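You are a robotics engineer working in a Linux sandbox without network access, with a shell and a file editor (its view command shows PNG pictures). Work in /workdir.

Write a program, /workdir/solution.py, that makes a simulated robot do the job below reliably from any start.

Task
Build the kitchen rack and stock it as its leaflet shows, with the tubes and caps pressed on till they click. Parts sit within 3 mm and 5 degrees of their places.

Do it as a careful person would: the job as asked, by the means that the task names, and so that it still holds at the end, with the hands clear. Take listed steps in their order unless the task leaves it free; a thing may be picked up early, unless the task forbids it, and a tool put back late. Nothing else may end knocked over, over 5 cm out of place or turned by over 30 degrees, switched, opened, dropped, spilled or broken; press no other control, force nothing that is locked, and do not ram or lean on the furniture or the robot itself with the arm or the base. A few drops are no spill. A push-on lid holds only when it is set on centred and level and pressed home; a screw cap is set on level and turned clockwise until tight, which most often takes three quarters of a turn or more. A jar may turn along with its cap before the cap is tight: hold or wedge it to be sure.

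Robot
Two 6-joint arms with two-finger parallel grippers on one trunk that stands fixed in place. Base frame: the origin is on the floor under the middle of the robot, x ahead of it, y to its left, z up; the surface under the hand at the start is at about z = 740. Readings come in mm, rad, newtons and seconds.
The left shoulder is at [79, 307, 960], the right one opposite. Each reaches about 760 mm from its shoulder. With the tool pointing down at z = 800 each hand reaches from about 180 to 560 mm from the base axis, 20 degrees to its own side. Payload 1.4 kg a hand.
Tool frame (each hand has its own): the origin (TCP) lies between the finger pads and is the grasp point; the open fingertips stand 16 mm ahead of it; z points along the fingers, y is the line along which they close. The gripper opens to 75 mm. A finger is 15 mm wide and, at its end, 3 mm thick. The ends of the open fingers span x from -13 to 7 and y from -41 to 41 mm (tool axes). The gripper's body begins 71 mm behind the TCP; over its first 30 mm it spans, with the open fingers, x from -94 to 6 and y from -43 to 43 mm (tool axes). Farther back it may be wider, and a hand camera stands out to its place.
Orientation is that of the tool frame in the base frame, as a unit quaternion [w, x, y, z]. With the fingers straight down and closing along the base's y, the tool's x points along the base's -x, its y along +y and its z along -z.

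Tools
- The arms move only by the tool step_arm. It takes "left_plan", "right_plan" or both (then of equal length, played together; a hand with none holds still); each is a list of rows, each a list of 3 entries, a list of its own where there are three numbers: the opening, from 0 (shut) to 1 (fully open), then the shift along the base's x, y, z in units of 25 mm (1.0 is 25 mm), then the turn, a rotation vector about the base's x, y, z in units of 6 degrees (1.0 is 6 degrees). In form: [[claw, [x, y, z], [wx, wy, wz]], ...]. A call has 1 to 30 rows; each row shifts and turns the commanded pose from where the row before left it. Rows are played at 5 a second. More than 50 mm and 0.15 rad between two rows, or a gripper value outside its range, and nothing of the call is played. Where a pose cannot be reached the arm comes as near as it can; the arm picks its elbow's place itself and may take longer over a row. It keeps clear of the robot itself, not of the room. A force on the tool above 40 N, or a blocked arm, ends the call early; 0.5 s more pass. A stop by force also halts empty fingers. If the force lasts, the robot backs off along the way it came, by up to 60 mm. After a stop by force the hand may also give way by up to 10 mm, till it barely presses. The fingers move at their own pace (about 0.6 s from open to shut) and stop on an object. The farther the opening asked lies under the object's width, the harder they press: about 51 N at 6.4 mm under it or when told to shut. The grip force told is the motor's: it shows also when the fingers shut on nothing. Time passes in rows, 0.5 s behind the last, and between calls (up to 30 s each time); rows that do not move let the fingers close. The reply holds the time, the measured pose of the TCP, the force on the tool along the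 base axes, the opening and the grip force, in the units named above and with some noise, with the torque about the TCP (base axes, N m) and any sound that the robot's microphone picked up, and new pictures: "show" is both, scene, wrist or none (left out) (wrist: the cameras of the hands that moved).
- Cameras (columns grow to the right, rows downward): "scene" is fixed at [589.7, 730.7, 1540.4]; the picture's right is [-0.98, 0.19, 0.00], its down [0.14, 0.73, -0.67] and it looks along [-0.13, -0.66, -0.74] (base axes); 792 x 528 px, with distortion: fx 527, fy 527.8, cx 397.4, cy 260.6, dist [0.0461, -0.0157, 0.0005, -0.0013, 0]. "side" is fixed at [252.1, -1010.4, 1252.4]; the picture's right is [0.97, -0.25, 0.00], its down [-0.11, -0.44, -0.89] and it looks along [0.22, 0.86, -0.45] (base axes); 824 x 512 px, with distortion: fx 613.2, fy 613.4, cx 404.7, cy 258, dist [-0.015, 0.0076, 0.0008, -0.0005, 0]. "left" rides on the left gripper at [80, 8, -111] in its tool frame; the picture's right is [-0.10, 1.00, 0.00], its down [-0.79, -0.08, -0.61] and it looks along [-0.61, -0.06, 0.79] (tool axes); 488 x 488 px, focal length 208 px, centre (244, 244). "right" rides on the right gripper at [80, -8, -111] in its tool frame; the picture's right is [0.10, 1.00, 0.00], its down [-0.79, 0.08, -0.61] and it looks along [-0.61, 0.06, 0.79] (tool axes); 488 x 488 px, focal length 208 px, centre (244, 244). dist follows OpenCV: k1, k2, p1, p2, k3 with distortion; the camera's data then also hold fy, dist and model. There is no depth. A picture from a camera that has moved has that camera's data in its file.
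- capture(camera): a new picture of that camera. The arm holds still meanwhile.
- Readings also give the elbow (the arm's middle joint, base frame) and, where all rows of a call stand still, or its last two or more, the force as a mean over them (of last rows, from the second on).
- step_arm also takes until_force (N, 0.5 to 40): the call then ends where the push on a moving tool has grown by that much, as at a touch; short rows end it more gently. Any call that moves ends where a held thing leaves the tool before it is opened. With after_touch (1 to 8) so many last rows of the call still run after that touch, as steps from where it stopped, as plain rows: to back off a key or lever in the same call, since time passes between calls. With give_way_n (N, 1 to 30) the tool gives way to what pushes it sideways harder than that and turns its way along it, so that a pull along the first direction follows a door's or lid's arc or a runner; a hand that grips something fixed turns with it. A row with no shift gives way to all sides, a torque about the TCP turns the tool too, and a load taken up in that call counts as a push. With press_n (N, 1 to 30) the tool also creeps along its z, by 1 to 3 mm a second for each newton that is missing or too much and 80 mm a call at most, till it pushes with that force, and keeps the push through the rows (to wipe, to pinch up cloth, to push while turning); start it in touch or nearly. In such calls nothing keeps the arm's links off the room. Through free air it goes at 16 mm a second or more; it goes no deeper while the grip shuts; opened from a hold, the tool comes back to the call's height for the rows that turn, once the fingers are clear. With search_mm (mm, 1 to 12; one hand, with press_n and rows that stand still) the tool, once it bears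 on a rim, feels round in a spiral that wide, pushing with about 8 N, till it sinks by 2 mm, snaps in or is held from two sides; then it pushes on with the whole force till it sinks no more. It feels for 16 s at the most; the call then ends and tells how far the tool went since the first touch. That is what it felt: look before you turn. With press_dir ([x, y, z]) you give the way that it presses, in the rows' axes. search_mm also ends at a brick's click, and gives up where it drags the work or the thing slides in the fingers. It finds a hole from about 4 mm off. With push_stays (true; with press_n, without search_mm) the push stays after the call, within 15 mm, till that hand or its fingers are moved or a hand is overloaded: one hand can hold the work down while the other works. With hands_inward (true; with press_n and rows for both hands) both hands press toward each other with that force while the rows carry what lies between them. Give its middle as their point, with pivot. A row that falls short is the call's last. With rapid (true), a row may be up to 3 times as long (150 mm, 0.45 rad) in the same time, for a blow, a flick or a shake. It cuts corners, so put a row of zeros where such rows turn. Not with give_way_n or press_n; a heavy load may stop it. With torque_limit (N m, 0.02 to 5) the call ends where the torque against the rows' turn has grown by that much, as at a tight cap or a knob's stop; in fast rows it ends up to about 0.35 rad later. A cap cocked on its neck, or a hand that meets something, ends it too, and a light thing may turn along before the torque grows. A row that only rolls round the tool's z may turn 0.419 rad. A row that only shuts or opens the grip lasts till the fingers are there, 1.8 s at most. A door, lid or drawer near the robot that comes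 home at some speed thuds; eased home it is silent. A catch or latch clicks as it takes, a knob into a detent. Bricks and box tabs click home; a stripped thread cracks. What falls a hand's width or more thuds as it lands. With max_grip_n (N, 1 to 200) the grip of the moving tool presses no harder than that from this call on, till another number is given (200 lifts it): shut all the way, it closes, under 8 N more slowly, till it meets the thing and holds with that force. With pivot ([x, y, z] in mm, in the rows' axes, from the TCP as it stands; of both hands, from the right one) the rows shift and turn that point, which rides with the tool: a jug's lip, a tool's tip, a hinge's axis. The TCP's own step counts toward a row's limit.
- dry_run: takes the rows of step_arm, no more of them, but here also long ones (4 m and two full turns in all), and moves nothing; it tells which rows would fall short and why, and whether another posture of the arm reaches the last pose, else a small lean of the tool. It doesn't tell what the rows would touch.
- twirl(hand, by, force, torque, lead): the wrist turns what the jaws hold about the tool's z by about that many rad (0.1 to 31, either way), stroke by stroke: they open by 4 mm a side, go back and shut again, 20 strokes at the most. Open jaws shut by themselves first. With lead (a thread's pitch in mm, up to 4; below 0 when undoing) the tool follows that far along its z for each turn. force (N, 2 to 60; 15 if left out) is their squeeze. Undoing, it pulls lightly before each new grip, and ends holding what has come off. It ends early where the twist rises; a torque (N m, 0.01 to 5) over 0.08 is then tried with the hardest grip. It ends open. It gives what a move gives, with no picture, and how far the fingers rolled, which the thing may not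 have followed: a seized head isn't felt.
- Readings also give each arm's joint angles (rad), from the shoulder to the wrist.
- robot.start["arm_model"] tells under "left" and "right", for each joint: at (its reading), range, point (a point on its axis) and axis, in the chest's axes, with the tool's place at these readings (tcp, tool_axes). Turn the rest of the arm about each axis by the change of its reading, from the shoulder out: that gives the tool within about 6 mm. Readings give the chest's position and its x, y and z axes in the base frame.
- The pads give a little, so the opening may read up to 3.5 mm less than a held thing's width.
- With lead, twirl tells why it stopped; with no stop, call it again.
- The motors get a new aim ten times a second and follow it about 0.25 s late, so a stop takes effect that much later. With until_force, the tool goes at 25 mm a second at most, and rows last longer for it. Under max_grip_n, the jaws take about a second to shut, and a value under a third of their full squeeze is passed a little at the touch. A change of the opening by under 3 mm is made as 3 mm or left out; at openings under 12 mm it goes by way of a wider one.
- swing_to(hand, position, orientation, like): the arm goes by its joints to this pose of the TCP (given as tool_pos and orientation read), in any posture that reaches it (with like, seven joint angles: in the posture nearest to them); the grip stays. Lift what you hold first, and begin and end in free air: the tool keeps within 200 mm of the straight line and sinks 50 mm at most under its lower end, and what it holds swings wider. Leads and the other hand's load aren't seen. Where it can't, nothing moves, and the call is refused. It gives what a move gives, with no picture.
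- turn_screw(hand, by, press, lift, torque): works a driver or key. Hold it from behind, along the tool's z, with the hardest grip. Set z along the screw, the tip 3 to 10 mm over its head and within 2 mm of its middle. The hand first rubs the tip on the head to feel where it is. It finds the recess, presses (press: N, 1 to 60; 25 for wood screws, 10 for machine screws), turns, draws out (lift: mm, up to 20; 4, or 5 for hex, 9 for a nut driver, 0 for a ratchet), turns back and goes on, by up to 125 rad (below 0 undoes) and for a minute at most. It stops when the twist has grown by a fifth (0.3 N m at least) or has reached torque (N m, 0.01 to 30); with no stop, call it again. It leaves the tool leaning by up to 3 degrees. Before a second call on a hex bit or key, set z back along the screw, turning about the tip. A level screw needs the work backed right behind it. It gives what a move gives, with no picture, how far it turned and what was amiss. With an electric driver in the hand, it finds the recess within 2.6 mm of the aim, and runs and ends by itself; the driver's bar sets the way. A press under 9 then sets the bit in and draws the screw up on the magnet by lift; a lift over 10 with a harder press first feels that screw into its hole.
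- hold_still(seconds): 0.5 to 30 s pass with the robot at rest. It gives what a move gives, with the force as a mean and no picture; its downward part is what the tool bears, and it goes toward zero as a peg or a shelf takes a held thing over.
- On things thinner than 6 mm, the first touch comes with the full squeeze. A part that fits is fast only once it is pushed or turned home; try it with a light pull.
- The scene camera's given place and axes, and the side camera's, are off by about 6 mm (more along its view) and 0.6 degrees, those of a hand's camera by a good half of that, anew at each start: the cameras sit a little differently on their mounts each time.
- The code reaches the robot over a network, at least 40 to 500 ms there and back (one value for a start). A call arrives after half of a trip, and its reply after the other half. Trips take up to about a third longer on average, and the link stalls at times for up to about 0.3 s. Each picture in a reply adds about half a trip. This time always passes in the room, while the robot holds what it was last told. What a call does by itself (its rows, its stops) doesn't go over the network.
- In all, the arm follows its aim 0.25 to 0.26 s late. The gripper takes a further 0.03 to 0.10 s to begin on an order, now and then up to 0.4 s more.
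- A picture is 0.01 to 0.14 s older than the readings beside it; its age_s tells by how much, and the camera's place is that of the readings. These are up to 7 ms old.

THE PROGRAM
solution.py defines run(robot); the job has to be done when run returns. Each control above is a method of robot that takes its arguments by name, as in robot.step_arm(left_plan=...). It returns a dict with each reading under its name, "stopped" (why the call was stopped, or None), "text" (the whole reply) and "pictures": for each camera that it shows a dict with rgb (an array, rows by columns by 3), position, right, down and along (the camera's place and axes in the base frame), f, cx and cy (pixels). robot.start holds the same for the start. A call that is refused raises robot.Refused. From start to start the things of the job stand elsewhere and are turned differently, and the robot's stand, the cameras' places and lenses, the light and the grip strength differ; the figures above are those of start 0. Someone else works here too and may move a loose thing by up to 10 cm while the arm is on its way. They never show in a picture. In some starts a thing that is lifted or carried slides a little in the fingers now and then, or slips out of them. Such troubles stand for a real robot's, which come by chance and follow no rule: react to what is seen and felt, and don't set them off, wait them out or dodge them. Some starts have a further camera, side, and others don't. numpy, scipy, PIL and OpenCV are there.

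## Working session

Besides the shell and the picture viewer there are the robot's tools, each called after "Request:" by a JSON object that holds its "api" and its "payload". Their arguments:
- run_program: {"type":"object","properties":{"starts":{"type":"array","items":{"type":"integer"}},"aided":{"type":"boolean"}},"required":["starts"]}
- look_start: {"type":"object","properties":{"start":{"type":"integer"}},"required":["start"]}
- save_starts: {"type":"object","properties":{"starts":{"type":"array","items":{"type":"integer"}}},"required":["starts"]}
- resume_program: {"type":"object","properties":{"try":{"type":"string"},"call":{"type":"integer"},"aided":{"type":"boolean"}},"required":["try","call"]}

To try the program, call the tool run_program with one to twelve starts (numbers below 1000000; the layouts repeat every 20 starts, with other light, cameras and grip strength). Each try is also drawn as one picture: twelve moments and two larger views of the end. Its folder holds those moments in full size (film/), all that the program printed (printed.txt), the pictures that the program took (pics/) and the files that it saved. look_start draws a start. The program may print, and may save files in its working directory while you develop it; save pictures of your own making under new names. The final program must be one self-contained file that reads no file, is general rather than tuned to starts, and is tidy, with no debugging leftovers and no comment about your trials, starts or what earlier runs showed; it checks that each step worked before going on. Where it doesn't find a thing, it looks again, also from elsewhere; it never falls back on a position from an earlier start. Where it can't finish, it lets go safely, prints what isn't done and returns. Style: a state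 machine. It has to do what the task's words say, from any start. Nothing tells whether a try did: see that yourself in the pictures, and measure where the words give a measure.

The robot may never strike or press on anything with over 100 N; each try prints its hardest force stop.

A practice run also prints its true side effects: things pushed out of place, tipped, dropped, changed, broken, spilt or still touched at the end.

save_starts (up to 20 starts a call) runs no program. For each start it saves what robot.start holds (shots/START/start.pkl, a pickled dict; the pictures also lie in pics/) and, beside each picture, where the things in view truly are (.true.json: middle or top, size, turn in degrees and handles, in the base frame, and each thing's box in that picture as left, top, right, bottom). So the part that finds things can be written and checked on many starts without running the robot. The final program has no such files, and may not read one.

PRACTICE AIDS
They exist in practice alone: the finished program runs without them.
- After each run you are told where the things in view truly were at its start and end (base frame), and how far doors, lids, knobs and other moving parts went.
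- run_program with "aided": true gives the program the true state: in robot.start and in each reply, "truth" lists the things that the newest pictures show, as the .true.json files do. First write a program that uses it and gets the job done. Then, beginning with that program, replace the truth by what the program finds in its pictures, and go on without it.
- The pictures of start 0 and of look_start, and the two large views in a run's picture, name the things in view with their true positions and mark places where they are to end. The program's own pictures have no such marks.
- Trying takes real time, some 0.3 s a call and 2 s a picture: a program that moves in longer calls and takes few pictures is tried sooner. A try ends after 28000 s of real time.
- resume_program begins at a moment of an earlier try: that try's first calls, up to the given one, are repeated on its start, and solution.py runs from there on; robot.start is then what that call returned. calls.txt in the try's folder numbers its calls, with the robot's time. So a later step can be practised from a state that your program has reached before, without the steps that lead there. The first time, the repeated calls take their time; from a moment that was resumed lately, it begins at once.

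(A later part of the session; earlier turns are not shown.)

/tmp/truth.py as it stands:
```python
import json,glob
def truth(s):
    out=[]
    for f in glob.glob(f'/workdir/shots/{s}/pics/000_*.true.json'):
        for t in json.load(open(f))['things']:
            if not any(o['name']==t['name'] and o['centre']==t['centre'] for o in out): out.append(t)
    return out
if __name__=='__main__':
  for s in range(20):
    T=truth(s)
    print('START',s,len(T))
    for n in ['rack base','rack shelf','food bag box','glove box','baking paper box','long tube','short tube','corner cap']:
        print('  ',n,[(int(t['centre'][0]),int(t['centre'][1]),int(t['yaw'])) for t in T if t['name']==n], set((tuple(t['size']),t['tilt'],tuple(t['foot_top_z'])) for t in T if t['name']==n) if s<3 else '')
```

```bash
cd /workdir && cat > dev/kin.py <<'E'
import numpy as np
from scipy.spatial.transform import Rotation as Ro
np.set_printoptions(precision=2,suppress=True,linewidth=160)
SIDE={'left':1.0,'right':-1.0}
LO=np.array([-2.583,-1.536,0.035,-1.536,0.035,-2.059]);HI=np.array([3.019,2.059,3.054,1.536,3.107,2.059])
UP=264.0;FORE=np.hypot(245,60);FOREA=np.arctan2(60,245);WR=74.0;TOOL=np.array([44.0,0,166.3])
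def rx(a):c,s=np.cos(a),np.sin(a);return np.array([[1,0,0],[0,c,-s],[0,s,c]])
def ry(a):c,s=np.cos(a),np.sin(a);return np.array([[c,0,s],[0,1,0],[-s,0,c]])
def rz(a):c,s=np.cos(a),np.sin(a);return np.array([[c,-s,0],[s,c,0],[0,0,1]])
DOWN=np.diag([-1.,1,-1])
def fk(h,q,pts=False):
    s=SIDE[h];R=rz(-s*q[0]);p=np.array([60,300*s,960.])+R@[20,0,0];P=[p]
    R=R@ry(q[1]);p=p+R@[0,0,UP];P.append(p)
    R=R@ry(q[2]-np.pi/2);p=p+R@[245,0,60];P.append(p)
    R=R@ry(q[3]-np.pi/2);p=p+R@[0,0,-WR];P.append(p)
    R=R@rx(s*(q[4]-np.pi/2))@rz(s*q[5])@DOWN
    p=p+R@TOOL
    return (p,R,P) if pts else (p,R)
def ik(h,p,R):
    """returns q, reach margin (mm), joint margin (rad)"""
    s=SIDE[h];W=p-R@TOOL-[60,300*s,960.]
    az=np.arctan2(W[1],W[0]);M=rz(-az)@R@DOWN
    # M = ry(a) rx(b) rz(c)
    b=np.arcsin(np.clip(-M[1,2],-1,1));a=np.arctan2(M[0,2],M[2,2]);c=np.arctan2(M[1,0],M[1,1])
    r=np.hypot(W[0],W[1])-20+WR*np.sin(a);z=W[2]+WR*np.cos(a)
    D=np.hypot(r,z);reach=UP+FORE-D
    Dc=min(max(D,30),UP+FORE-1e-6)
    al=np.arccos((UP**2+Dc**2-FORE**2)/(2*UP*Dc));be=np.arccos((FORE**2+Dc**2-UP**2)/(2*FORE*Dc))
    e=np.arctan2(z,r)
    q2=np.pi/2-(e+al);fa=e-be
    p3=FOREA-fa
    q=np.array([-s*az,q2,p3-q2+np.pi/2,a-p3+np.pi/2,s*b+np.pi/2,s*c])
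    return q,reach,min((q-LO).min(),(HI-q).min())
def q2R(q): return Ro.from_quat([q[1],q[2],q[3],q[0]]).as_matrix()
def R2q(R): q=Ro.from_matrix(R).as_quat();return [float(q[3]),float(q[0]),float(q[1]),float(q[2])]
def toolR(az,tilt,roll=0):
    """tool leaning outward by tilt towards azimuth az (deg), rolled about its z"""
    return rz(np.radians(az))@ry(-np.radians(tilt))@rz(np.radians(roll))@DOWN
if __name__=='__main__':
    import pickle
    for s in (0,5,9):
        d=pickle.load(open(f'/workdir/shots/{s}/start.pkl','rb'))
        for h in SIDE:
            q=np.delete(d[h+'_joint angles'],2);p,R=fk(h,q)
            print(p,d[h+'_tool_pos'],np.degrees(Ro.from_matrix(R.T@q2R(d[h+'_orientation'])).magnitude()),ik(h,p,R)[0]-q)
    rng=np.random.default_rng(0)
    for i in range(5):
        q=np.array([0,.5,1.5,0.5,1.57,0])+rng.uniform(-.6,.6,6)
        for h in SIDE: print(ik(h,*fk(h,q))[0]-q)
    for z in (751,800,850,900,950):
        row=[]
        for t in (-45,-30,0,15,30,45,60,75,90):
            ok=[r for r in range(100,900,5) if min(ik('left',np.array([60+r,300,z]),toolR(0,t))[1:])>0]
            row.append((t,ok[0],ok[-1]) if ok else None)
        print(z,row)
E
python3 dev/kin.py
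```

```text
[292.64 408.5  985.29] [292.8, 408.0, 985.2] 0.12169470364129822 [ 0. -0. -0.  0.  0.  0.]
[ 335.43 -208.84  958.66] [335.4, -209.0, 958.6] 0.17880662633695524 [-0.  0.  0. -0.  0. -0.]
[ 290.25  165.98 1028.23] [290.1, 165.6, 1028.3] 0.0679491982362492 [-0.  0. -0.  0.  0. -0.]
[ 313.17 -116.06  959.07] [313.1, -116.1, 958.9] 0.11979065843214153 [ 0. -0.  0.  0.  0.  0.]
[ 309.79  318.28 1027.21] [309.9, 318.1, 1027.0] 0.1257581280621659 [ 0. -0.  0. -0.  0.  0.]
[ 299.6  -388.89  956.23] [299.6, -389.1, 956.1] 0.03853433849446434 [ 0. -0.  0.  0.  0.  0.]
[ 0.  0. -0.  0.  0. -0.]
[ 0.  0. -0.  0.  0. -0.]
[-0.  0.  0. -0.  0. -0.]
[-0.  0.  0. -0.  0. -0.]
[ 0.  0.  0. -0.  0.  0.]
[ 0.  0.  0. -0.  0.  0.]
[-0. -0.  0.  0. -0.  0.]
[-0. -0.  0.  0. -0.  0.]
[-0. -0.  0.  0.  0. -0.]
[-0. -0.  0.  0.  0. -0.]
751 [(-45, 100, 285), (-30, 100, 355), (0, 100, 490), (15, 120, 550), (30, 185, 615), (45, 245, 670), (60, 325, 715), (75, 465, 745), (90, 585, 745)]
800 [(-45, 100, 265), (-30, 100, 340), (0, 100, 485), (15, 100, 545), (30, 155, 610), (45, 235, 670), (60, 295, 720), (75, 420, 750), (90, 565, 760)]
850 [(-45, 100, 230), (-30, 100, 315), (0, 100, 470), (15, 100, 535), (30, 100, 600), (45, 135, 665), (60, 280, 720), (75, 340, 755), (90, 525, 770)]
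900 [(-45, 100, 180), (-30, 100, 265), (0, 100, 450), (15, 100, 520), (30, 100, 585), (45, 115, 655), (60, 180, 710), (75, 315, 755), (90, 465, 775)]
950 [None, (-30, 100, 165), (0, 100, 415), (15, 100, 500), (30, 100, 565), (45, 100, 635), (60, 155, 700), (75, 215, 745), (90, 340, 775)]
```

```bash
cd /workdir && cat > solution.py <<'E'
import os, sys, time
import numpy as np
def run(robot):
    print(os.getcwd(), os.listdir('.'), os.path.exists('/workdir/dev/kin.py'), os.cpu_count())
    print([a for a in dir(robot) if not a.startswith('_')])
    t=time.time()
    r=robot.step_arm(left_plan=[[1,[1,0,0],[0,0,0]]]*4)
    print(r['text'], time.time()-t)
    for i in range(2):
        t=time.time()
        r=robot.step_arm(left_plan=[[1,[0,0,0],[0,0,0]]]*3)
        print(r['text'], time.time()-t)
    r=robot.step_arm(left_plan=[[1,[0,0,-1],[0,0,0]]]*4,show='wrist')
    print(r['text'], time.time()-t, list(r), list(r['pictures']))
    r=robot.step_arm(left_plan=[[1,[0,0,1],[0,0,0]]]*4)
    print(r['text'], time.time()-t)
    r=robot.step_arm(left_plan=[[1,[-1,0,0],[0,0,0]]]*4)
    print(r['text'], time.time()-t)
    t=time.time()
    r=robot.capture(camera='scene')
    print(r['text'], time.time()-t, list(r))
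    r=robot.dry_run(left_plan=[[1,[20,0,0],[0,0,0]]])
    print(r['text'])
    print(r.get('truth'))
E
```

```text
(no output)
```

Request:
{"api": "run_program", "payload": {"starts": [0], "aided": true}}

```text
start 0: the program ran to its end; ended at 9 s after 8 calls; force stops 0; side effects: none; picture: runs/003_start0/film.png
truly, at the start (base frame, mm): rack base middle [535.0, -65.0, 757.0], turned -98.0 degrees; rack shelf middle [652.0, 285.0, 762.0], turned -95.0 degrees; rack shelf middle [721.0, -418.0, 762.0], turned -113.0 degrees; food bag box middle [495.0, 255.0, 765.0], turned -75.0 degrees; glove box middle [453.0, -313.0, 758.0], turned -97.0 degrees; baking paper box middle [689.0, -55.0, 760.0], turned -92.0 degrees; long tube middle [674.0, 107.0, 751.0], turned 58.0 degrees; short tube middle [282.0, -424.0, 751.0], turned -72.0 degrees; corner cap middle [301.0, -134.0, 750.0], turned 18.0 degrees; long tube middle [335.0, 169.0, 751.0], turned -106.0 degrees; short tube middle [545.0, -366.0, 751.0], turned -137.0 degrees; corner cap middle [499.0, 111.0, 750.0], turned 19.0 degrees; long tube middle [362.0, 61.0, 751.0], turned -7.0 degrees; short tube middle [358.0, -499.0, 751.0], turned -4.0 degrees; corner cap middle [407.0, -58.0, 750.0], turned -57.0 degrees; long tube middle [306.0, 377.0, 751.0], turned 164.0 degrees
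truly, at the end (base frame, mm): rack base middle [535.0, -65.0, 757.0], turned -98.0 degrees; rack shelf middle [652.0, 285.0, 762.0], turned -95.0 degrees; rack shelf middle [721.0, -418.0, 762.0], turned -113.0 degrees; food bag box middle [495.0, 255.0, 765.0], turned -75.0 degrees; glove box middle [453.0, -313.0, 758.0], turned -97.0 degrees; baking paper box middle [689.0, -55.0, 760.0], turned -92.0 degrees; long tube middle [674.0, 107.0, 751.0], turned 58.0 degrees; short tube middle [282.0, -424.0, 751.0], turned -72.0 degrees; corner cap middle [301.0, -134.0, 750.0], turned 18.0 degrees; long tube middle [335.0, 169.0, 751.0], turned -106.0 degrees; short tube middle [545.0, -366.0, 751.0], turned -137.0 degrees; corner cap middle [499.0, 111.0, 750.0], turned 19.0 degrees; long tube middle [362.0, 61.0, 751.0], turned -7.0 degrees; short tube middle [358.0, -499.0, 751.0], turned -4.0 degrees; corner cap middle [407.0, -58.0, 750.0], turned -57.0 degrees; long tube middle [306.0, 377.0, 751.0], turned 164.0 degrees
en 0.6838030815124512 ['stopped', 'text', 'taken', 'truth', 'pictures']
left hand would fall short: row 1 (row 1: joint 4 at its end (1 is at the shoulder); short by 370.0 mm and 0.0 rad; no clear posture reaches the last pose from here)
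[{'name': 'rack base', 'centre': [535.0, -65.0, 757.0], 'size': [230.0, 150.0, 35.0], 'yaw': -98.0, 'tilt': 0, 'foot_top_z': [740.0, 775.0]}, {'name': 'rack shelf', 'centre': [652.0, 285.0, 762.0], 'size': [230.0, 150.0, 44.0], 'yaw': -95.0, 'tilt': 0, 'foot_top_z': [740.0, 784.0]}, {'name': 'rack shelf', 'centre': [721.0, -418.0, 762.0], 'size': [230.0, 150.0, 44.0], 'yaw': -113.0, 'tilt': 0, 'foot_top_z': [740.0, 784.0]}, {'name': 'food bag box', 'centre': [495.0, 255.0, 765.0], 'size': [180.0, 56.0, 50.0], 'yaw': -75.0, 'tilt': 0, 'foot_top_z': [740.0, 790.0]}, {'name': 'glove box', 'centre': [453.0, -313.0, 758.0], 'size': [180.0, 56.0, 36.0], 'yaw': -97.0, 'tilt': 0, 'foot_top_z': [740.0, 776.0]}, {'name': 'baking paper box', 'centre': [689.0, -55.0, 760.0], 'size': [180.0, 56.0, 40.0], 'yaw': -92.0, 'tilt': 0, 'foot_top_z': [740.0, 780.0]}, {'name': 'long tube', 'centre': [674.0, 107.0, 751.0], 'size': [22.0, 22.0, 85.0], 'yaw': 58.0, 'tilt': 90, 'foot_top_z': [740.0, 762.0]}, {'name': 'short tube', 'centre': [282.0, -424.0, 751.0], 'size': [22.0, 22.0, 60.0], 'yaw': -72.0, 'tilt': 90, 'foot_top_z': [740.0, 762.0]}, {'name': 'corner cap', 'centre': [301.0, -134.0, 750.0], 'size': [24.0, 24.0, 21.0], 'yaw': 18.0, 'tilt': 0, 'foot_top_z': [740.0, 761.0]}, {'name': 'long tube', 'centre': [335.0, 169.0, 751.0], 'size': [22.0, 22.0, 85.0], 'yaw': -106.0, 'tilt': 90, 'foot_top_z': [740.0, 762.0]}, {'name': 'short tube', 'centre': [545.0, -366.0, 751.0], 'size': [22.0, 22.0, 60.0], 'yaw': -137.0, 'tilt': 90, 'foot_top_z': [740.0, 762.0]}, {'name': 'corner cap', 'centre': [499.0, 111.0, 750.0], 'size': [24.0, 24.0, 21.0], 'yaw': 19.0, 'tilt': 0, 'foot_top_z': [740.0, 761.0]}, {'name': 'long tube', 'centre': [362.0, 61.0, 751.0], 'size': [22.0, 22.0, 85.0], 'yaw': -7.0, 'tilt':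 90, 'foot_top_z': [740.0, 762.0]}, {'name': 'short tube', 'centre': [358.0, -499.0, 751.0], 'size': [22.0, 22.0, 60.0], 'yaw': -4.0, 'tilt': 90, 'foot_top_z': [740.0, 762.0]}, {'name': 'corner cap', 'centre': [407.0, -58.0, 750.0], 'size': [24.0, 24.0, 21.0], 'yaw': -57.0, 'tilt': 0, 'foot_top_z': [740.0, 761.0]}, {'name': 'long tube', 'centre': [306.0, 377.0, 751.0], 'size': [22.0, 22.0, 85.0], 'yaw': 164.0, 'tilt': 90, 'foot_top_z': [740.0, 762.0]}]
```

```bash
cd /workdir && ls -R runs/003_start0 | head -40; cat runs/003_start0/calls.txt; cut -c1-300 runs/003_start0/printed.txt | grep -v '^right_\|^chest'
```

```text
runs/003_start0:
calls.txt
film
film.png
pics
printed.txt
solution.py

runs/003_start0/film:
00_0s.png
01_0s.png
02_6s.png
03_6s.png
04_6s.png
05_6s.png
06_9s.png
07_9s.png
08_9s.png
09_9s.png
10_9s.png
11_9s.png

runs/003_start0/pics:
000_left.json
000_left.png
000_right.json
000_right.png
000_scene.json
000_scene.png
000_side.json
000_side.png
004_left.json
004_left.png
008_scene.json
008_scene.png
1 1.5 s step_arm
2 2.8 s step_arm
3 4.0 s step_arm
4 5.5 s step_arm
5 7.1 s step_arm
6 8.5 s step_arm
7 8.7 s capture
8 9.0 s dry_run
/workdir/runs/003_start0 ['.link', 'solution.py', 'printed.txt', 'pics'] True 2
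['Refused', 'start']
t: 1.5
left_tool_pos: [396.0, 409.8, 984.1]
left_orientation: [0.004, 0.0, 1.0, 0.005]
left_ft_force: [-5.2, -1.9, -2.8]
left_torque: [0.01, -0.01, -0.03]
left_gripper_width: 74.9
left_grasp_force: 0.0
left_joint angles: [-0.279, 0.483, 0.0, 1.204, 1.443, 1.578, -0.279]
left_elbow: [197.1, 339.0, 1194.0]
left joints allow a turn about the tool's z of: [1.745, -2.443]
t: 2.8
left_tool_pos: [394.0, 408.5, 984.9]
left_orientation: [-0.002, -0.001, 1.0, 0.003]
left_ft_force: [-6.8, -0.9, -3.4]
left_mean force: [-6.3, -1.21, -2.56]
left_torque: [0.02, -0.04, -0.03]
left_gripper_width: 74.9
left_grasp_force: 0.0
left_joint angles: [-0.278, 0.487, 0.0, 1.199, 1.459, 1.578, -0.276]
left_elbow: [198.1, 339.1, 1193.0]
left joints allow a turn about the tool's z of: [1.745, -2.443]
t: 4.0
left_tool_pos: [394.0, 408.5, 984.9]
left_orientation: [-0.002, -0.001, 1.0, 0.003]
left_ft_force: [-6.2, -0.8, -2.7]
left_mean force: [-6.14, -1.03, -2.59]
left_torque: [0.02, 0.0, -0.02]
left_gripper_width: 74.9
left_grasp_force: 0.1
left_joint angles: [-0.278, 0.487, 0.0, 1.199, 1.459, 1.578, -0.276]
left_elbow: [198.1, 339.1, 1193.0]
left joints allow a turn about the tool's z of: [1.745, -2.443]
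t: 5.5
left_tool_pos: [387.9, 408.7, 890.2]
left_orientation: [-0.013, -0.003, 1.0, 0.0]
left_ft_force: [-0.6, 0.1, 1.0]
left_torque: [0.03, 0.06, 0.0]
left_gripper_width: 74.9
left_grasp_force: 0.1
left_joint angles: [-0.283, 0.51, 0.0, 1.546, 1.11, 1.578, -0.276]
left_elbow: [203.0, 341.2, 1190.1]
left joints allow a turn about the tool's z of: [1.745, -2.443]
t: 7.1
left_tool_pos: [397.5, 412.3, 984.1]
left_orientation: [0.007, -0.004, 1.0, 0.006]
left_ft_force: [-3.9, -1.2, -2.2]
left_torque: [0.02, -0.06, 0.0]
left_gripper_width: 74.9
left_grasp_force: 0.1
left_joint angles: [-0.284, 0.487, 0.0, 1.197, 1.44, 1.578, -0.276]
left_elbow: [197.8, 339.9, 1193.0]
left joints allow a turn about the tool's z of: [1.745, -2.443]
t: 8.5
left_tool_pos: [292.1, 407.7, 984.5]
left_orientation: [-0.012, -0.011, 1.0, 0.0]
left_ft_force: [3.9, 1.0, 0.9]
left_torque: [-0.02, 0.05, 0.04]
left_gripper_width: 74.9
left_grasp_force: 0.1
left_joint angles: [-0.37, 0.113, 0.0, 1.693, 1.358, 1.58, -0.349]
left_elbow: [106.1, 317.9, 1222.1]
left joints allow a turn about the tool's z of: [1.745, -2.618]
taken 0.6838030815124512 ['stopped', 'text', 'taken', 'truth', 'pictures']
left hand would fall short: row 1 (row 1: joint 4 at its end (1 is at the shoulder); short by 370.0 mm and 0.0 rad; no clear posture reaches the last pose from here)
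[{'name': 'rack base', 'centre': [535.0, -65.0, 757.0], 'size': [230.0, 150.0, 35.0], 'yaw': -98.0, 'tilt': 0, 'foot_top_z': [740.0, 775.0]}, {'name': 'rack shelf', 'centre': [652.0, 285.0, 762.0], 'size': [230.0, 150.0, 44.0], 'yaw': -95.0, 'tilt': 0, 'foot_top_z': [740.0, 784.0]}, {'name': 'rack s
```

```bash
cd /workdir && cat > dev/mot.py <<'E'
import sys,pickle,time
sys.path.insert(0,'/workdir/dev')
from kin import *
CAM={'left':np.array([80,8,-111.]),'right':np.array([80,-8,-111.])}
class Bot:
    def __init__(s,robot,cmd=None):
        s.r=robot;s.last=dict(robot.start);s.log=[]
        s.cmd={h:(np.array(robot.start[h+'_tool_pos'],float),q2R(robot.start[h+'_orientation'])) for h in SIDE}
        if cmd: s.cmd=cmd
        s.claw={h:min(1,robot.start[h+'_gripper_width']/75) for h in SIDE}
    def keep(s,r,tag):
        s.last.update(r);s.log.append(dict(r,tag=tag,cmd=dict(s.cmd)));return r
    def save(s): pickle.dump(s.log,open('log.pkl','wb'))
    def pose(s,h): return np.array(s.last[h+'_tool_pos'],float),q2R(s.last[h+'_orientation'])
    def rows(s,h,poses,claw=None):
        p,R=s.cmd[h];out=[]
        if claw is not None: s.claw[h]=claw
        for p2,R2 in poses:
            out.append([s.claw[h],((p2-p)/25).tolist(),(Ro.from_matrix(R2@R.T).as_rotvec()/np.radians(6)).tolist()]);p,R=p2,R2
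        s.cmd[h]=(p,R);return out
    def path(s,h,p2,R2,step=45,joint=False):
        p,R=s.cmd[h];p2=np.array(p2,float)
        if joint:
            qa,qb=ik(h,p,R)[0],ik(h,p2,R2)[0]
            for n in range(1,200):
                P=[(p,R)]+[fk(h,qa+(qb-qa)*(i+1)/n) for i in range(n-1)]+[(p2,R2)]
                if all(np.linalg.norm(a[0]-b[0])<step and Ro.from_matrix(a[1].T@b[1]).magnitude()<.14 for a,b in zip(P,P[1:])): return P[1:]
        w=Ro.from_matrix(R2@R.T).as_rotvec();n=int(max(1,np.ceil(np.linalg.norm(p2-p)/step),np.ceil(np.linalg.norm(w)/.14)))
        return [(p+(p2-p)*(i+1)/n,Ro.from_rotvec(w*(i+1)/n).as_matrix()@R) for i in range(n)]
    def move(s,h,p,R=None,claw=None,step=45,hold=1,joint=False,tag='',**kw):
        if R is None: R=s.cmd[h][1]
        q,a,b=ik(h,np.array(p,float),R)
        if a<0 or b<0: print('UNREACHABLE',h,p,q,a,b)
        P=s.path(h,p,R,step,joint);P+=[P[-1]]*hold
        while P:
            k=dict(kw)
            if len(P)>30: k.pop('show',None)
            r=s.keep(s.r.step_arm(**{h+'_plan':s.rows(h,P[:30],claw)},**k),tag);P=P[30:]
            if r['stopped']: print('STOPPED',r['stopped']);break
        return r
    def grip(s,h,claw,n=1,**kw): return s.move(h,*s.cmd[h],claw=claw,hold=n-1,**kw)
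    def say(s,h,tag=''):
        r=s.last;p,R=s.pose(h)
        print(tag,'t',r['t'],'pos',p,'err',p-s.cmd[h][0],'rot',np.degrees(Ro.from_matrix(R@s.cmd[h][1].T).as_rotvec()),'F',r[h+'_ft_force'],'w',r[h+'_gripper_width'],'g',r[h+'_grasp_force'],r.get('stopped'))
def view(h,target,R,d,up=25):
    a=np.radians(37.7-up);dirv=np.array([-np.sin(a),0,np.cos(a)])
    return np.array(target,float)-R@(dirv*d+CAM[h])
E
cat > solution.py <<'E'
import sys,time
sys.path.insert(0,'/workdir/dev')
from mot import *
def run(robot):
    b=Bot(robot);t=time.time()
    def look(h,T,R,d,up=22,tag=''):
        p=view(h,T,R,d,up);b.move(h,p,R,show='wrist',hold=2,tag=tag);b.say(h,tag);print(time.time()-t)
    look('right',[535,-65,750],toolR(25,15),300,tag='base top')
    look('right',[470,-150,760],toolR(20,20),190,tag='peg')
    b.move('right',[420,-200,880],toolR(20,40))
    b.move('right',[455,-165,810],toolR(20,40),show='wrist',hold=2,tag='peg low');b.say('right')
    b.move('right',[400,-200,900],toolR(20,10))
    look('right',[301,-134,750],toolR(20,0),185,tag='cap')
    b.move('right',[330,-300,960],toolR(0,0))
    look('left',[652,285,760],toolR(0,40),250,tag='shelf')
    b.move('left',[600,390,830],toolR(0,45),show='wrist',hold=2,tag='shelf low');b.say('left')
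    b.move('left',[500,390,900],toolR(0,20))
    look('left',[335,169,751],toolR(-20,0),185,tag='tube')
    b.move('left',[450,200,980],toolR(-20,30))
    b.move('left',[690,30,960],toolR(-15,55),show='both',hold=2,tag='leaflet');b.say('left')
    b.move('left',[400,300,960],toolR(0,0))
    b.save()
E
```

```text
(no output)
```

Request:
{"api": "run_program", "payload": {"starts": [0]}}

```text
start 0: the program ran to its end; ended at 28 s after 14 calls; force stops 0; side effects: none; picture: runs/004_start0/film.png
truly, at the start (base frame, mm): rack base middle [535.0, -65.0, 757.0], turned -98.0 degrees; rack shelf middle [652.0, 285.0, 762.0], turned -95.0 degrees; rack shelf middle [721.0, -418.0, 762.0], turned -113.0 degrees; food bag box middle [495.0, 255.0, 765.0], turned -75.0 degrees; glove box middle [453.0, -313.0, 758.0], turned -97.0 degrees; baking paper box middle [689.0, -55.0, 760.0], turned -92.0 degrees; long tube middle [674.0, 107.0, 751.0], turned 58.0 degrees; short tube middle [282.0, -424.0, 751.0], turned -72.0 degrees; corner cap middle [301.0, -134.0, 750.0], turned 18.0 degrees; long tube middle [335.0, 169.0, 751.0], turned -106.0 degrees; short tube middle [545.0, -366.0, 751.0], turned -137.0 degrees; corner cap middle [499.0, 111.0, 750.0], turned 19.0 degrees; long tube middle [362.0, 61.0, 751.0], turned -7.0 degrees; short tube middle [358.0, -499.0, 751.0], turned -4.0 degrees; corner cap middle [407.0, -58.0, 750.0], turned -57.0 degrees; long tube middle [306.0, 377.0, 751.0], turned 164.0 degrees
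truly, at the end (base frame, mm): rack base middle [535.0, -65.0, 757.0], turned -98.0 degrees; rack shelf middle [652.0, 285.0, 762.0], turned -95.0 degrees; rack shelf middle [721.0, -418.0, 762.0], turned -113.0 degrees; food bag box middle [495.0, 255.0, 765.0], turned -75.0 degrees; glove box middle [453.0, -313.0, 758.0], turned -97.0 degrees; baking paper box middle [689.0, -55.0, 760.0], turned -92.0 degrees; long tube middle [674.0, 107.0, 751.0], turned 58.0 degrees; short tube middle [282.0, -424.0, 751.0], turned -72.0 degrees; corner cap middle [301.0, -134.0, 750.0], turned 18.0 degrees; long tube middle [335.0, 169.0, 751.0], turned -106.0 degrees; short tube middle [545.0, -366.0, 751.0], turned -137.0 degrees; corner cap middle [499.0, 111.0, 750.0], turned 19.0 degrees; long tube middle [362.0, 61.0, 751.0], turned -7.0 degrees; short tube middle [358.0, -499.0, 751.0], turned -4.0 degrees; corner cap middle [407.0, -58.0, 750.0], turned -57.0 degrees; long tube middle [306.0, 377.0, 751.0], turned 164.0 degrees
base top t 2.0 pos [487.4 -77.  923.2] err [-1.48  0.68  1.76] rot [ 0.62 -0.04 -0.34] F [-8.0, -4.4, -1.9] w 74.9 g 0.1 None
1.317800760269165
peg t 3.8 pos [ 466.9 -140.3  836.4] err [-2.49  1.41 -0.95] rot [ 0.07  0.74 -0.56] F [5.8, 1.9, -0.8] w 74.9 g 0.1 None
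2.4816412925720215
 t 6.9 pos [ 452.3 -164.   809.4] err [-2.7  1.  -0.6] rot [-0.29  0.5   0.77] F [-4.4, -1.8, 1.7] w 74.9 g 0.1 None
cap t 10.5 pos [ 326.7 -115.9  817.7] err [0.3  0.34 0.6 ] rot [-0.06  0.34  0.73] F [0.8, 1.3, 1.3] w 74.9 g 0.0 None
6.392267227172852
shelf t 15.3 pos [574.1 277.  866.5] err [-4.01  0.   -0.77] rot [-0.13  0.74 -0.66] F [-5.4, 0.1, 0.7] w 74.9 g 0.0 None
9.061381578445435
 t 17.1 pos [593.7 390.3 829.5] err [-6.3  0.3 -0.5] rot [-0.24  0.59  0.89] F [-5.2, -1.3, 1.9] w 74.9 g 0.1 None
tube t 21.4 pos [359.3 154.4 821. ] err [-1.1   3.16  2.9 ] rot [-0.47 -0.03 -0.28] F [-4.8, 2.6, 1.1] w 74.9 g 0.1 None
12.366350650787354
UNREACHABLE left [690, 30, 960] [0.43 1.23 0.24 0.72 1.71 0.1 ] -8.981684056388985 0.20529552579019664
 t 25.4 pos [682.6  34.9 966.4] err [-7.4  4.9  6.4] rot [-0.23 -0.58 -1.15] F [-2.9, 1.9, 0.6] w 74.9 g 0.0 None
```

```bash
cd /workdir && cat > dev/mont.py <<'E'
import sys,cv2,numpy as np
def mont(ims,out,cols=3,scale=1.0,gain=None,labels=None):
    I=[]
    for k,im in enumerate(ims):
        lab=labels[k] if labels else None
        if isinstance(im,str): lab=lab or im.split('/')[-1][:-4];im=cv2.imread(im)
        if gain=='auto': im=np.clip(im*(235/max(np.percentile(im,99),1)),0,255).astype('uint8')
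        if scale!=1: im=cv2.resize(im,None,fx=scale,fy=scale,interpolation=cv2.INTER_CUBIC if scale>1 else cv2.INTER_AREA)
        im=np.ascontiguousarray(im)
        if lab: cv2.putText(im,str(lab),(3,14),0,.5,(0,255,255),1)
        I.append(im)
    H=max(i.shape[0] for i in I);W=max(i.shape[1] for i in I);rows=-(-len(I)//cols)
    M=np.zeros((H*rows,W*min(cols,len(I)),3),'uint8')
    for k,i in enumerate(I): M[k//cols*H:k//cols*H+i.shape[0],k%cols*W:k%cols*W+i.shape[1]]=i
    cv2.imwrite(out,M)
if __name__=='__main__':
    mont(sys.argv[4:],sys.argv[1],int(sys.argv[2]),float(sys.argv[3]),'auto')
E
ls runs/004_start0/pics/*.png; python3 dev/mont.py /tmp/a.png 3 1.1 $(ls runs/004_start0/pics/*.png | grep -v '000_\|scene\|side')
```

```text
runs/004_start0/pics/000_left.png
runs/004_start0/pics/000_right.png
runs/004_start0/pics/000_scene.png
runs/004_start0/pics/000_side.png
runs/004_start0/pics/001_right.png
runs/004_start0/pics/002_right.png
runs/004_start0/pics/005_right.png
runs/004_start0/pics/007_right.png
runs/004_start0/pics/010_left.png
runs/004_start0/pics/011_left.png
runs/004_start0/pics/014_left.png
runs/004_start0/pics/017_left.png
runs/004_start0/pics/017_scene.png
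```

View /tmp/a.png

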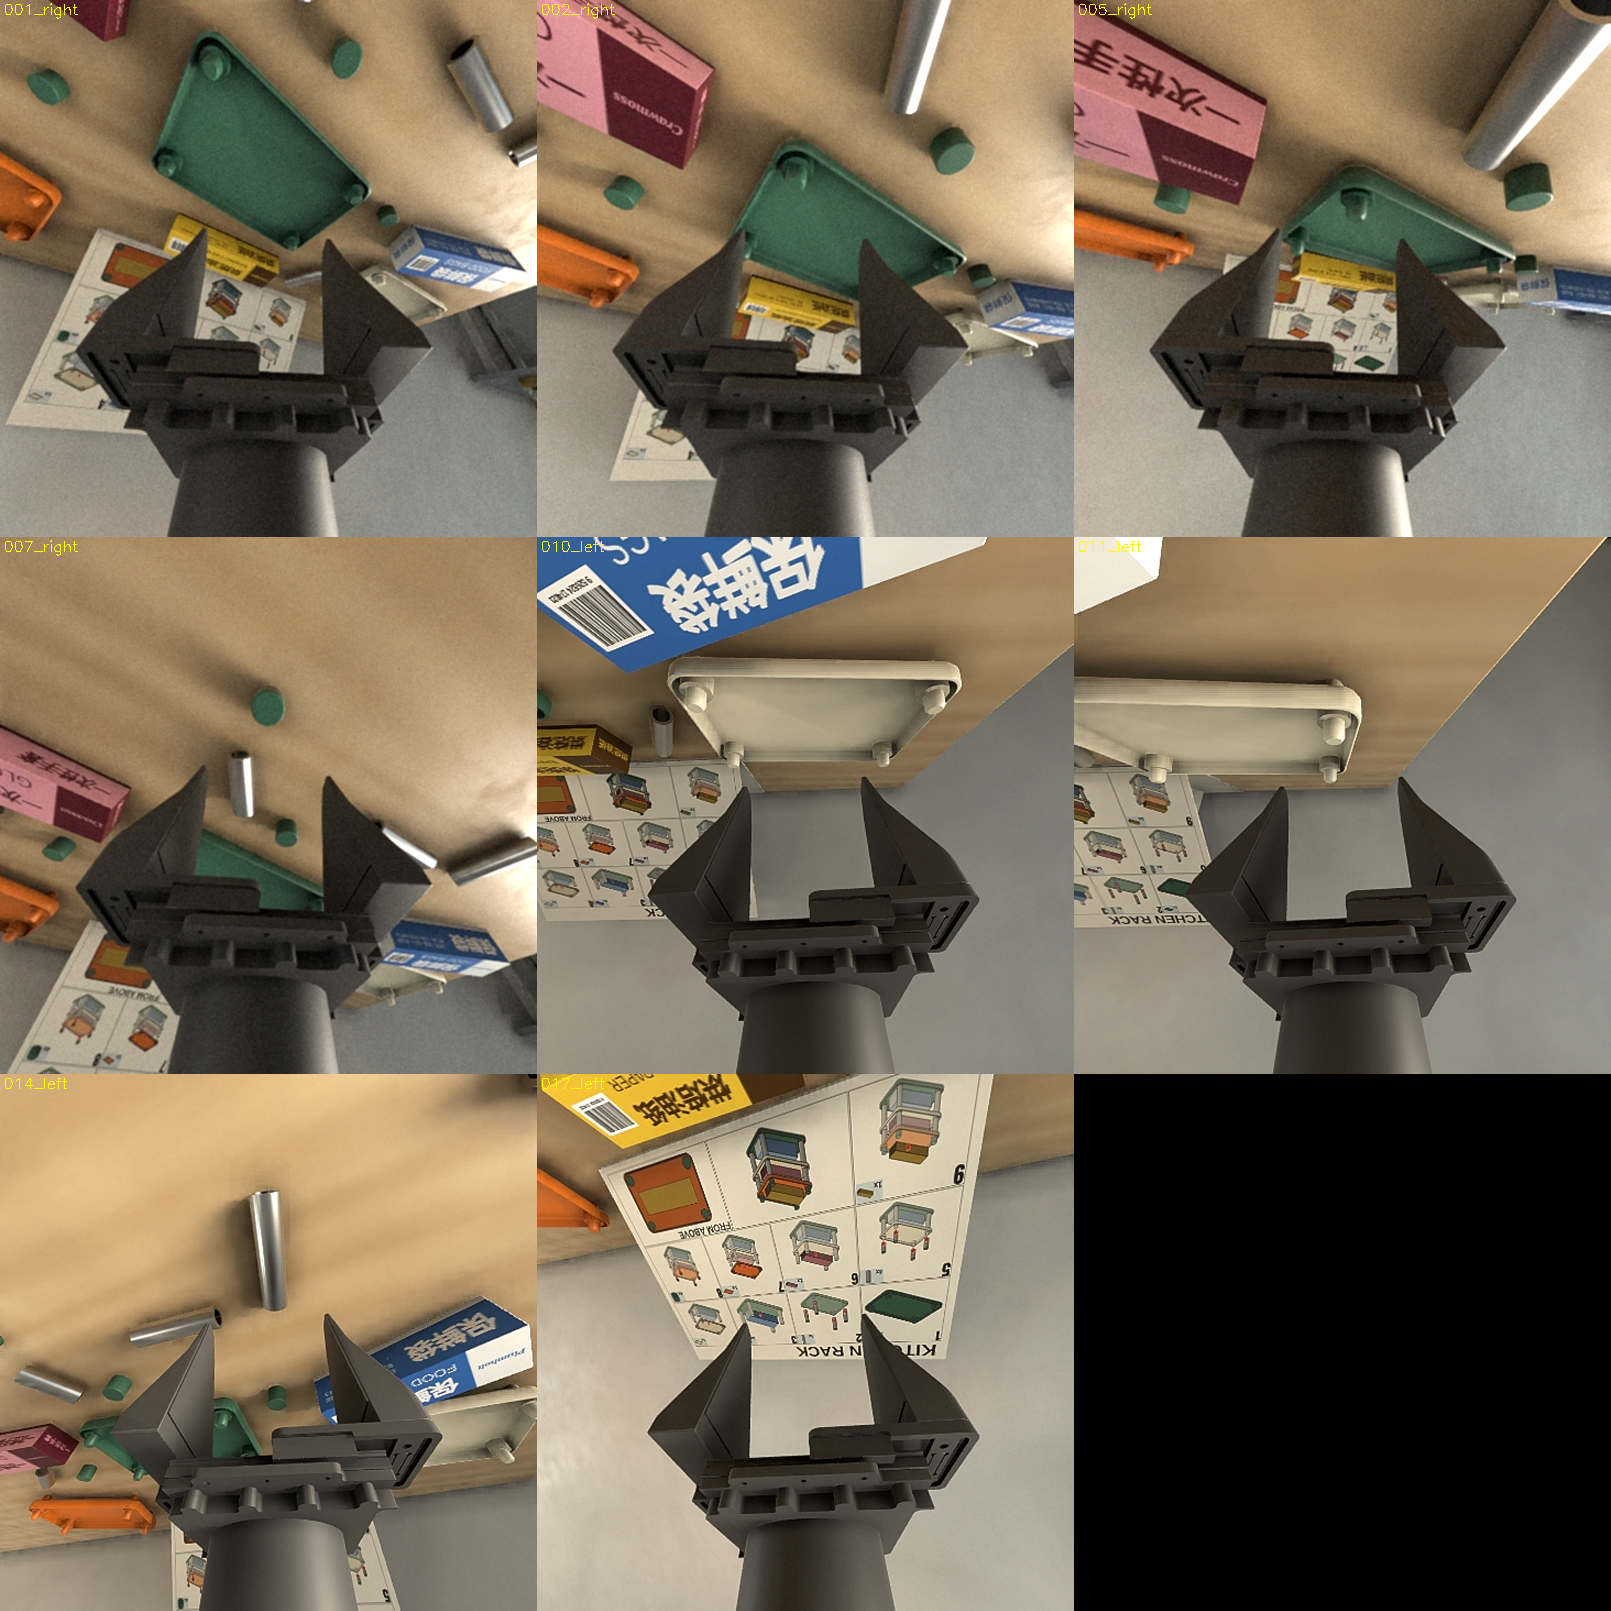

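```bash
cd /workdir && python3 -c "
import sys;sys.path.insert(0,'dev')
from mont import *
def c(n,x0,y0,x1,y1,s):
    im=cv2.imread('runs/004_start0/pics/'+n+'.png')[y0:y1,x0:x1][::-1,::-1]
    im=np.clip(im*(235/np.percentile(im,99.5)),0,255).astype('uint8')
    return cv2.resize(im,None,fx=s,fy=s,interpolation=cv2.INTER_CUBIC)
mont([c('010_left',110,100,400,220,5),c('011_left',0,110,290,230,5)],'/tmp/a.png',1)
mont([c('017_left',50,0,420,270,3.6)],'/tmp/b.png',1)
"
```

```text
(no output)
```

View /tmp/a.png

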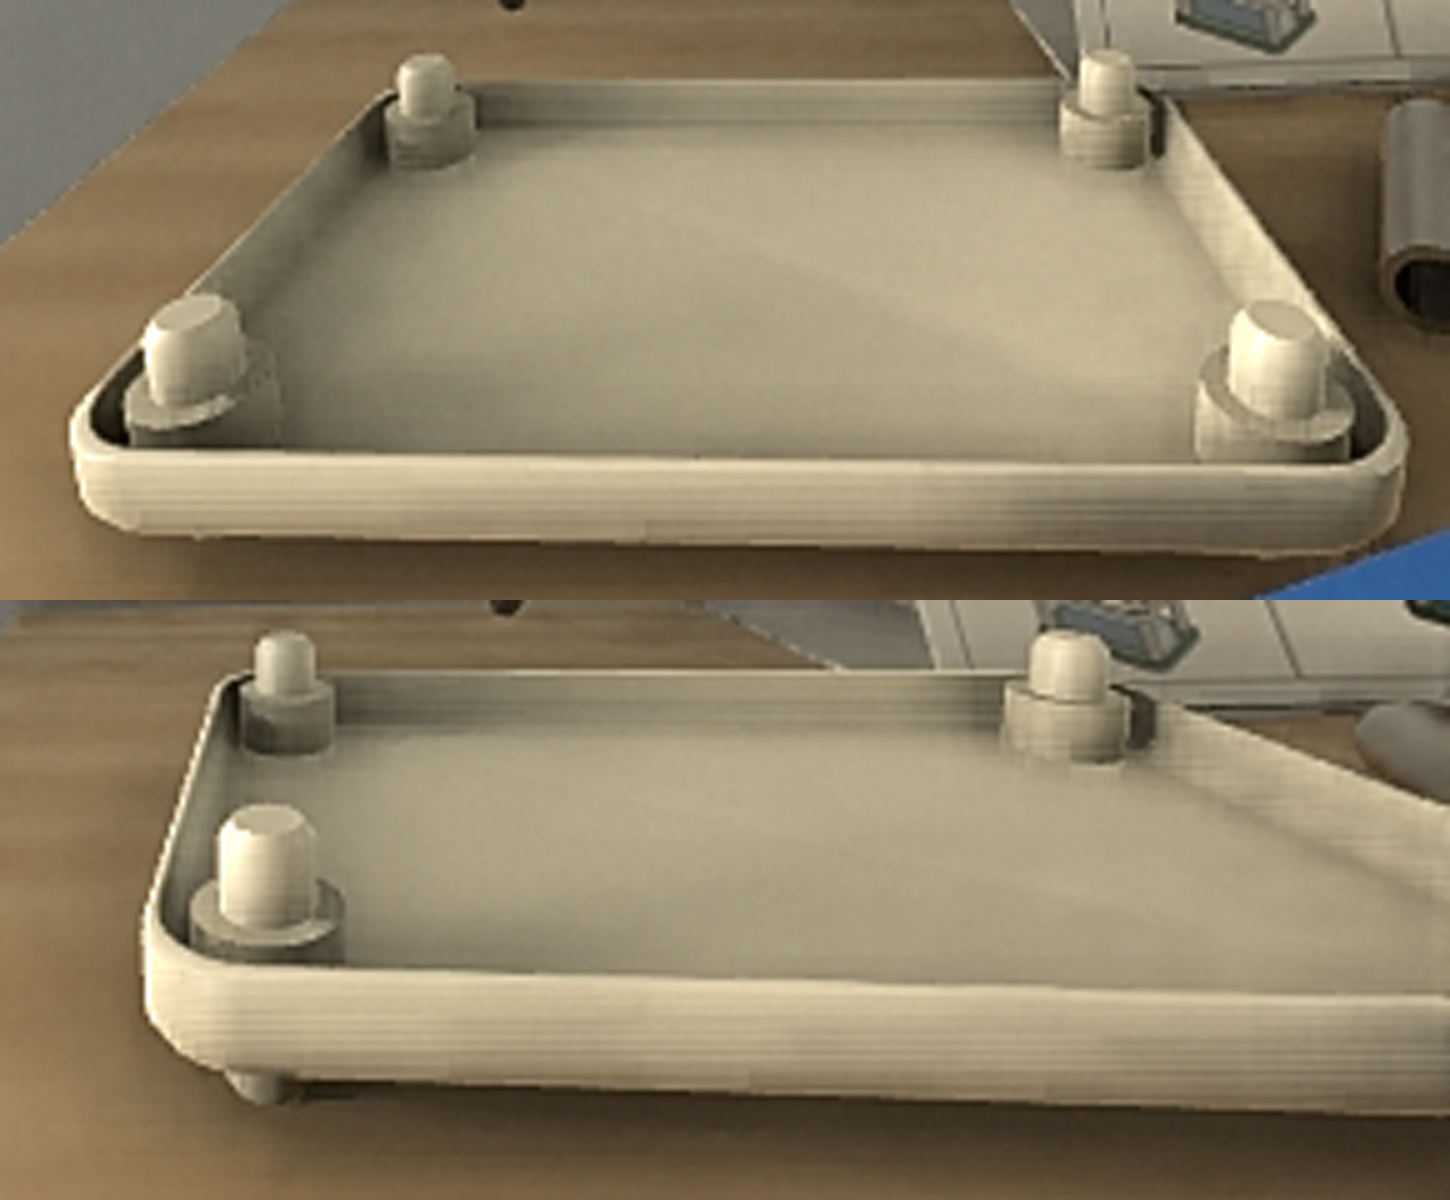

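View /tmp/b.png

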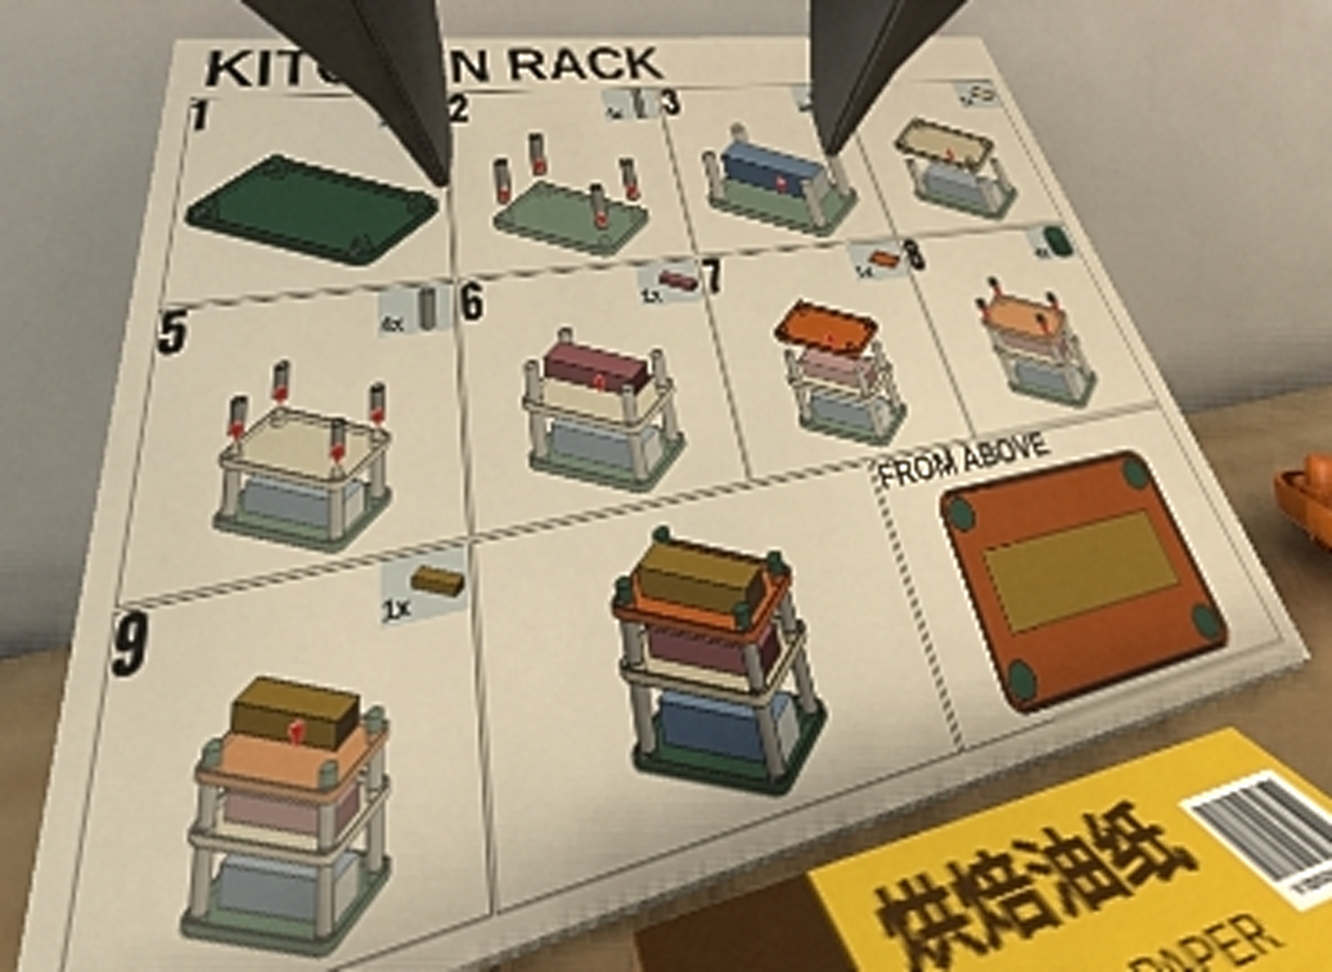

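```bash
cd /workdir && cp /tmp/truth.py dev/truth.py && cat > solution.py <<'E'
import sys,time,os
sys.path.insert(0,'/workdir/dev')
from mot import *
def run(robot):
    b=Bot(robot);rng=np.random.default_rng(1)
    T=robot.start['truth']
    base=[t for t in T if t['name']=='rack base'][0]
    sh=[t for t in T if t['name']=='rack shelf']
    for h in ('left','right'):
        o='right' if h=='left' else 'left'
        b.move(o,[300,450*SIDE[o],1000],toolR(30*SIDE[o],0),joint=True)
        mine=max(sh,key=lambda t:t['centre'][1]*SIDE[h])
        n=0
        while n<26:
            t=base if n<18 else mine
            c=np.array(t['centre'],float)
            az=np.degrees(np.arctan2(c[1]-300*SIDE[h],c[0]-60))
            R=toolR(az+rng.uniform(-70,70),rng.uniform(-15,60),rng.uniform(-70,70)*(rng.random()<.5))
            p=view(h,c+rng.uniform(-20,20,3)*[1,1,0],R,rng.uniform(190,330),rng.uniform(12,27))
            q,a,m=ik(h,p,R)
            cam=p+R@CAM[h];body=p+R@[-94,0,-71]
            if a<5 or m<.1 or p[2]<840 or cam[2]<840 or body[2]<850 or p[0]>680 or cam[0]<270 or body[0]>720: continue
            if any(min(x[0][2],(x[0]+x[1]@CAM[h])[2])<825 for x in b.path(h,p,R,joint=True)): continue
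            b.move(h,p,R,joint=True,hold=5,show='wrist',tag=(h,t));n+=1
    b.save()
E
```

```text
(no output)
```

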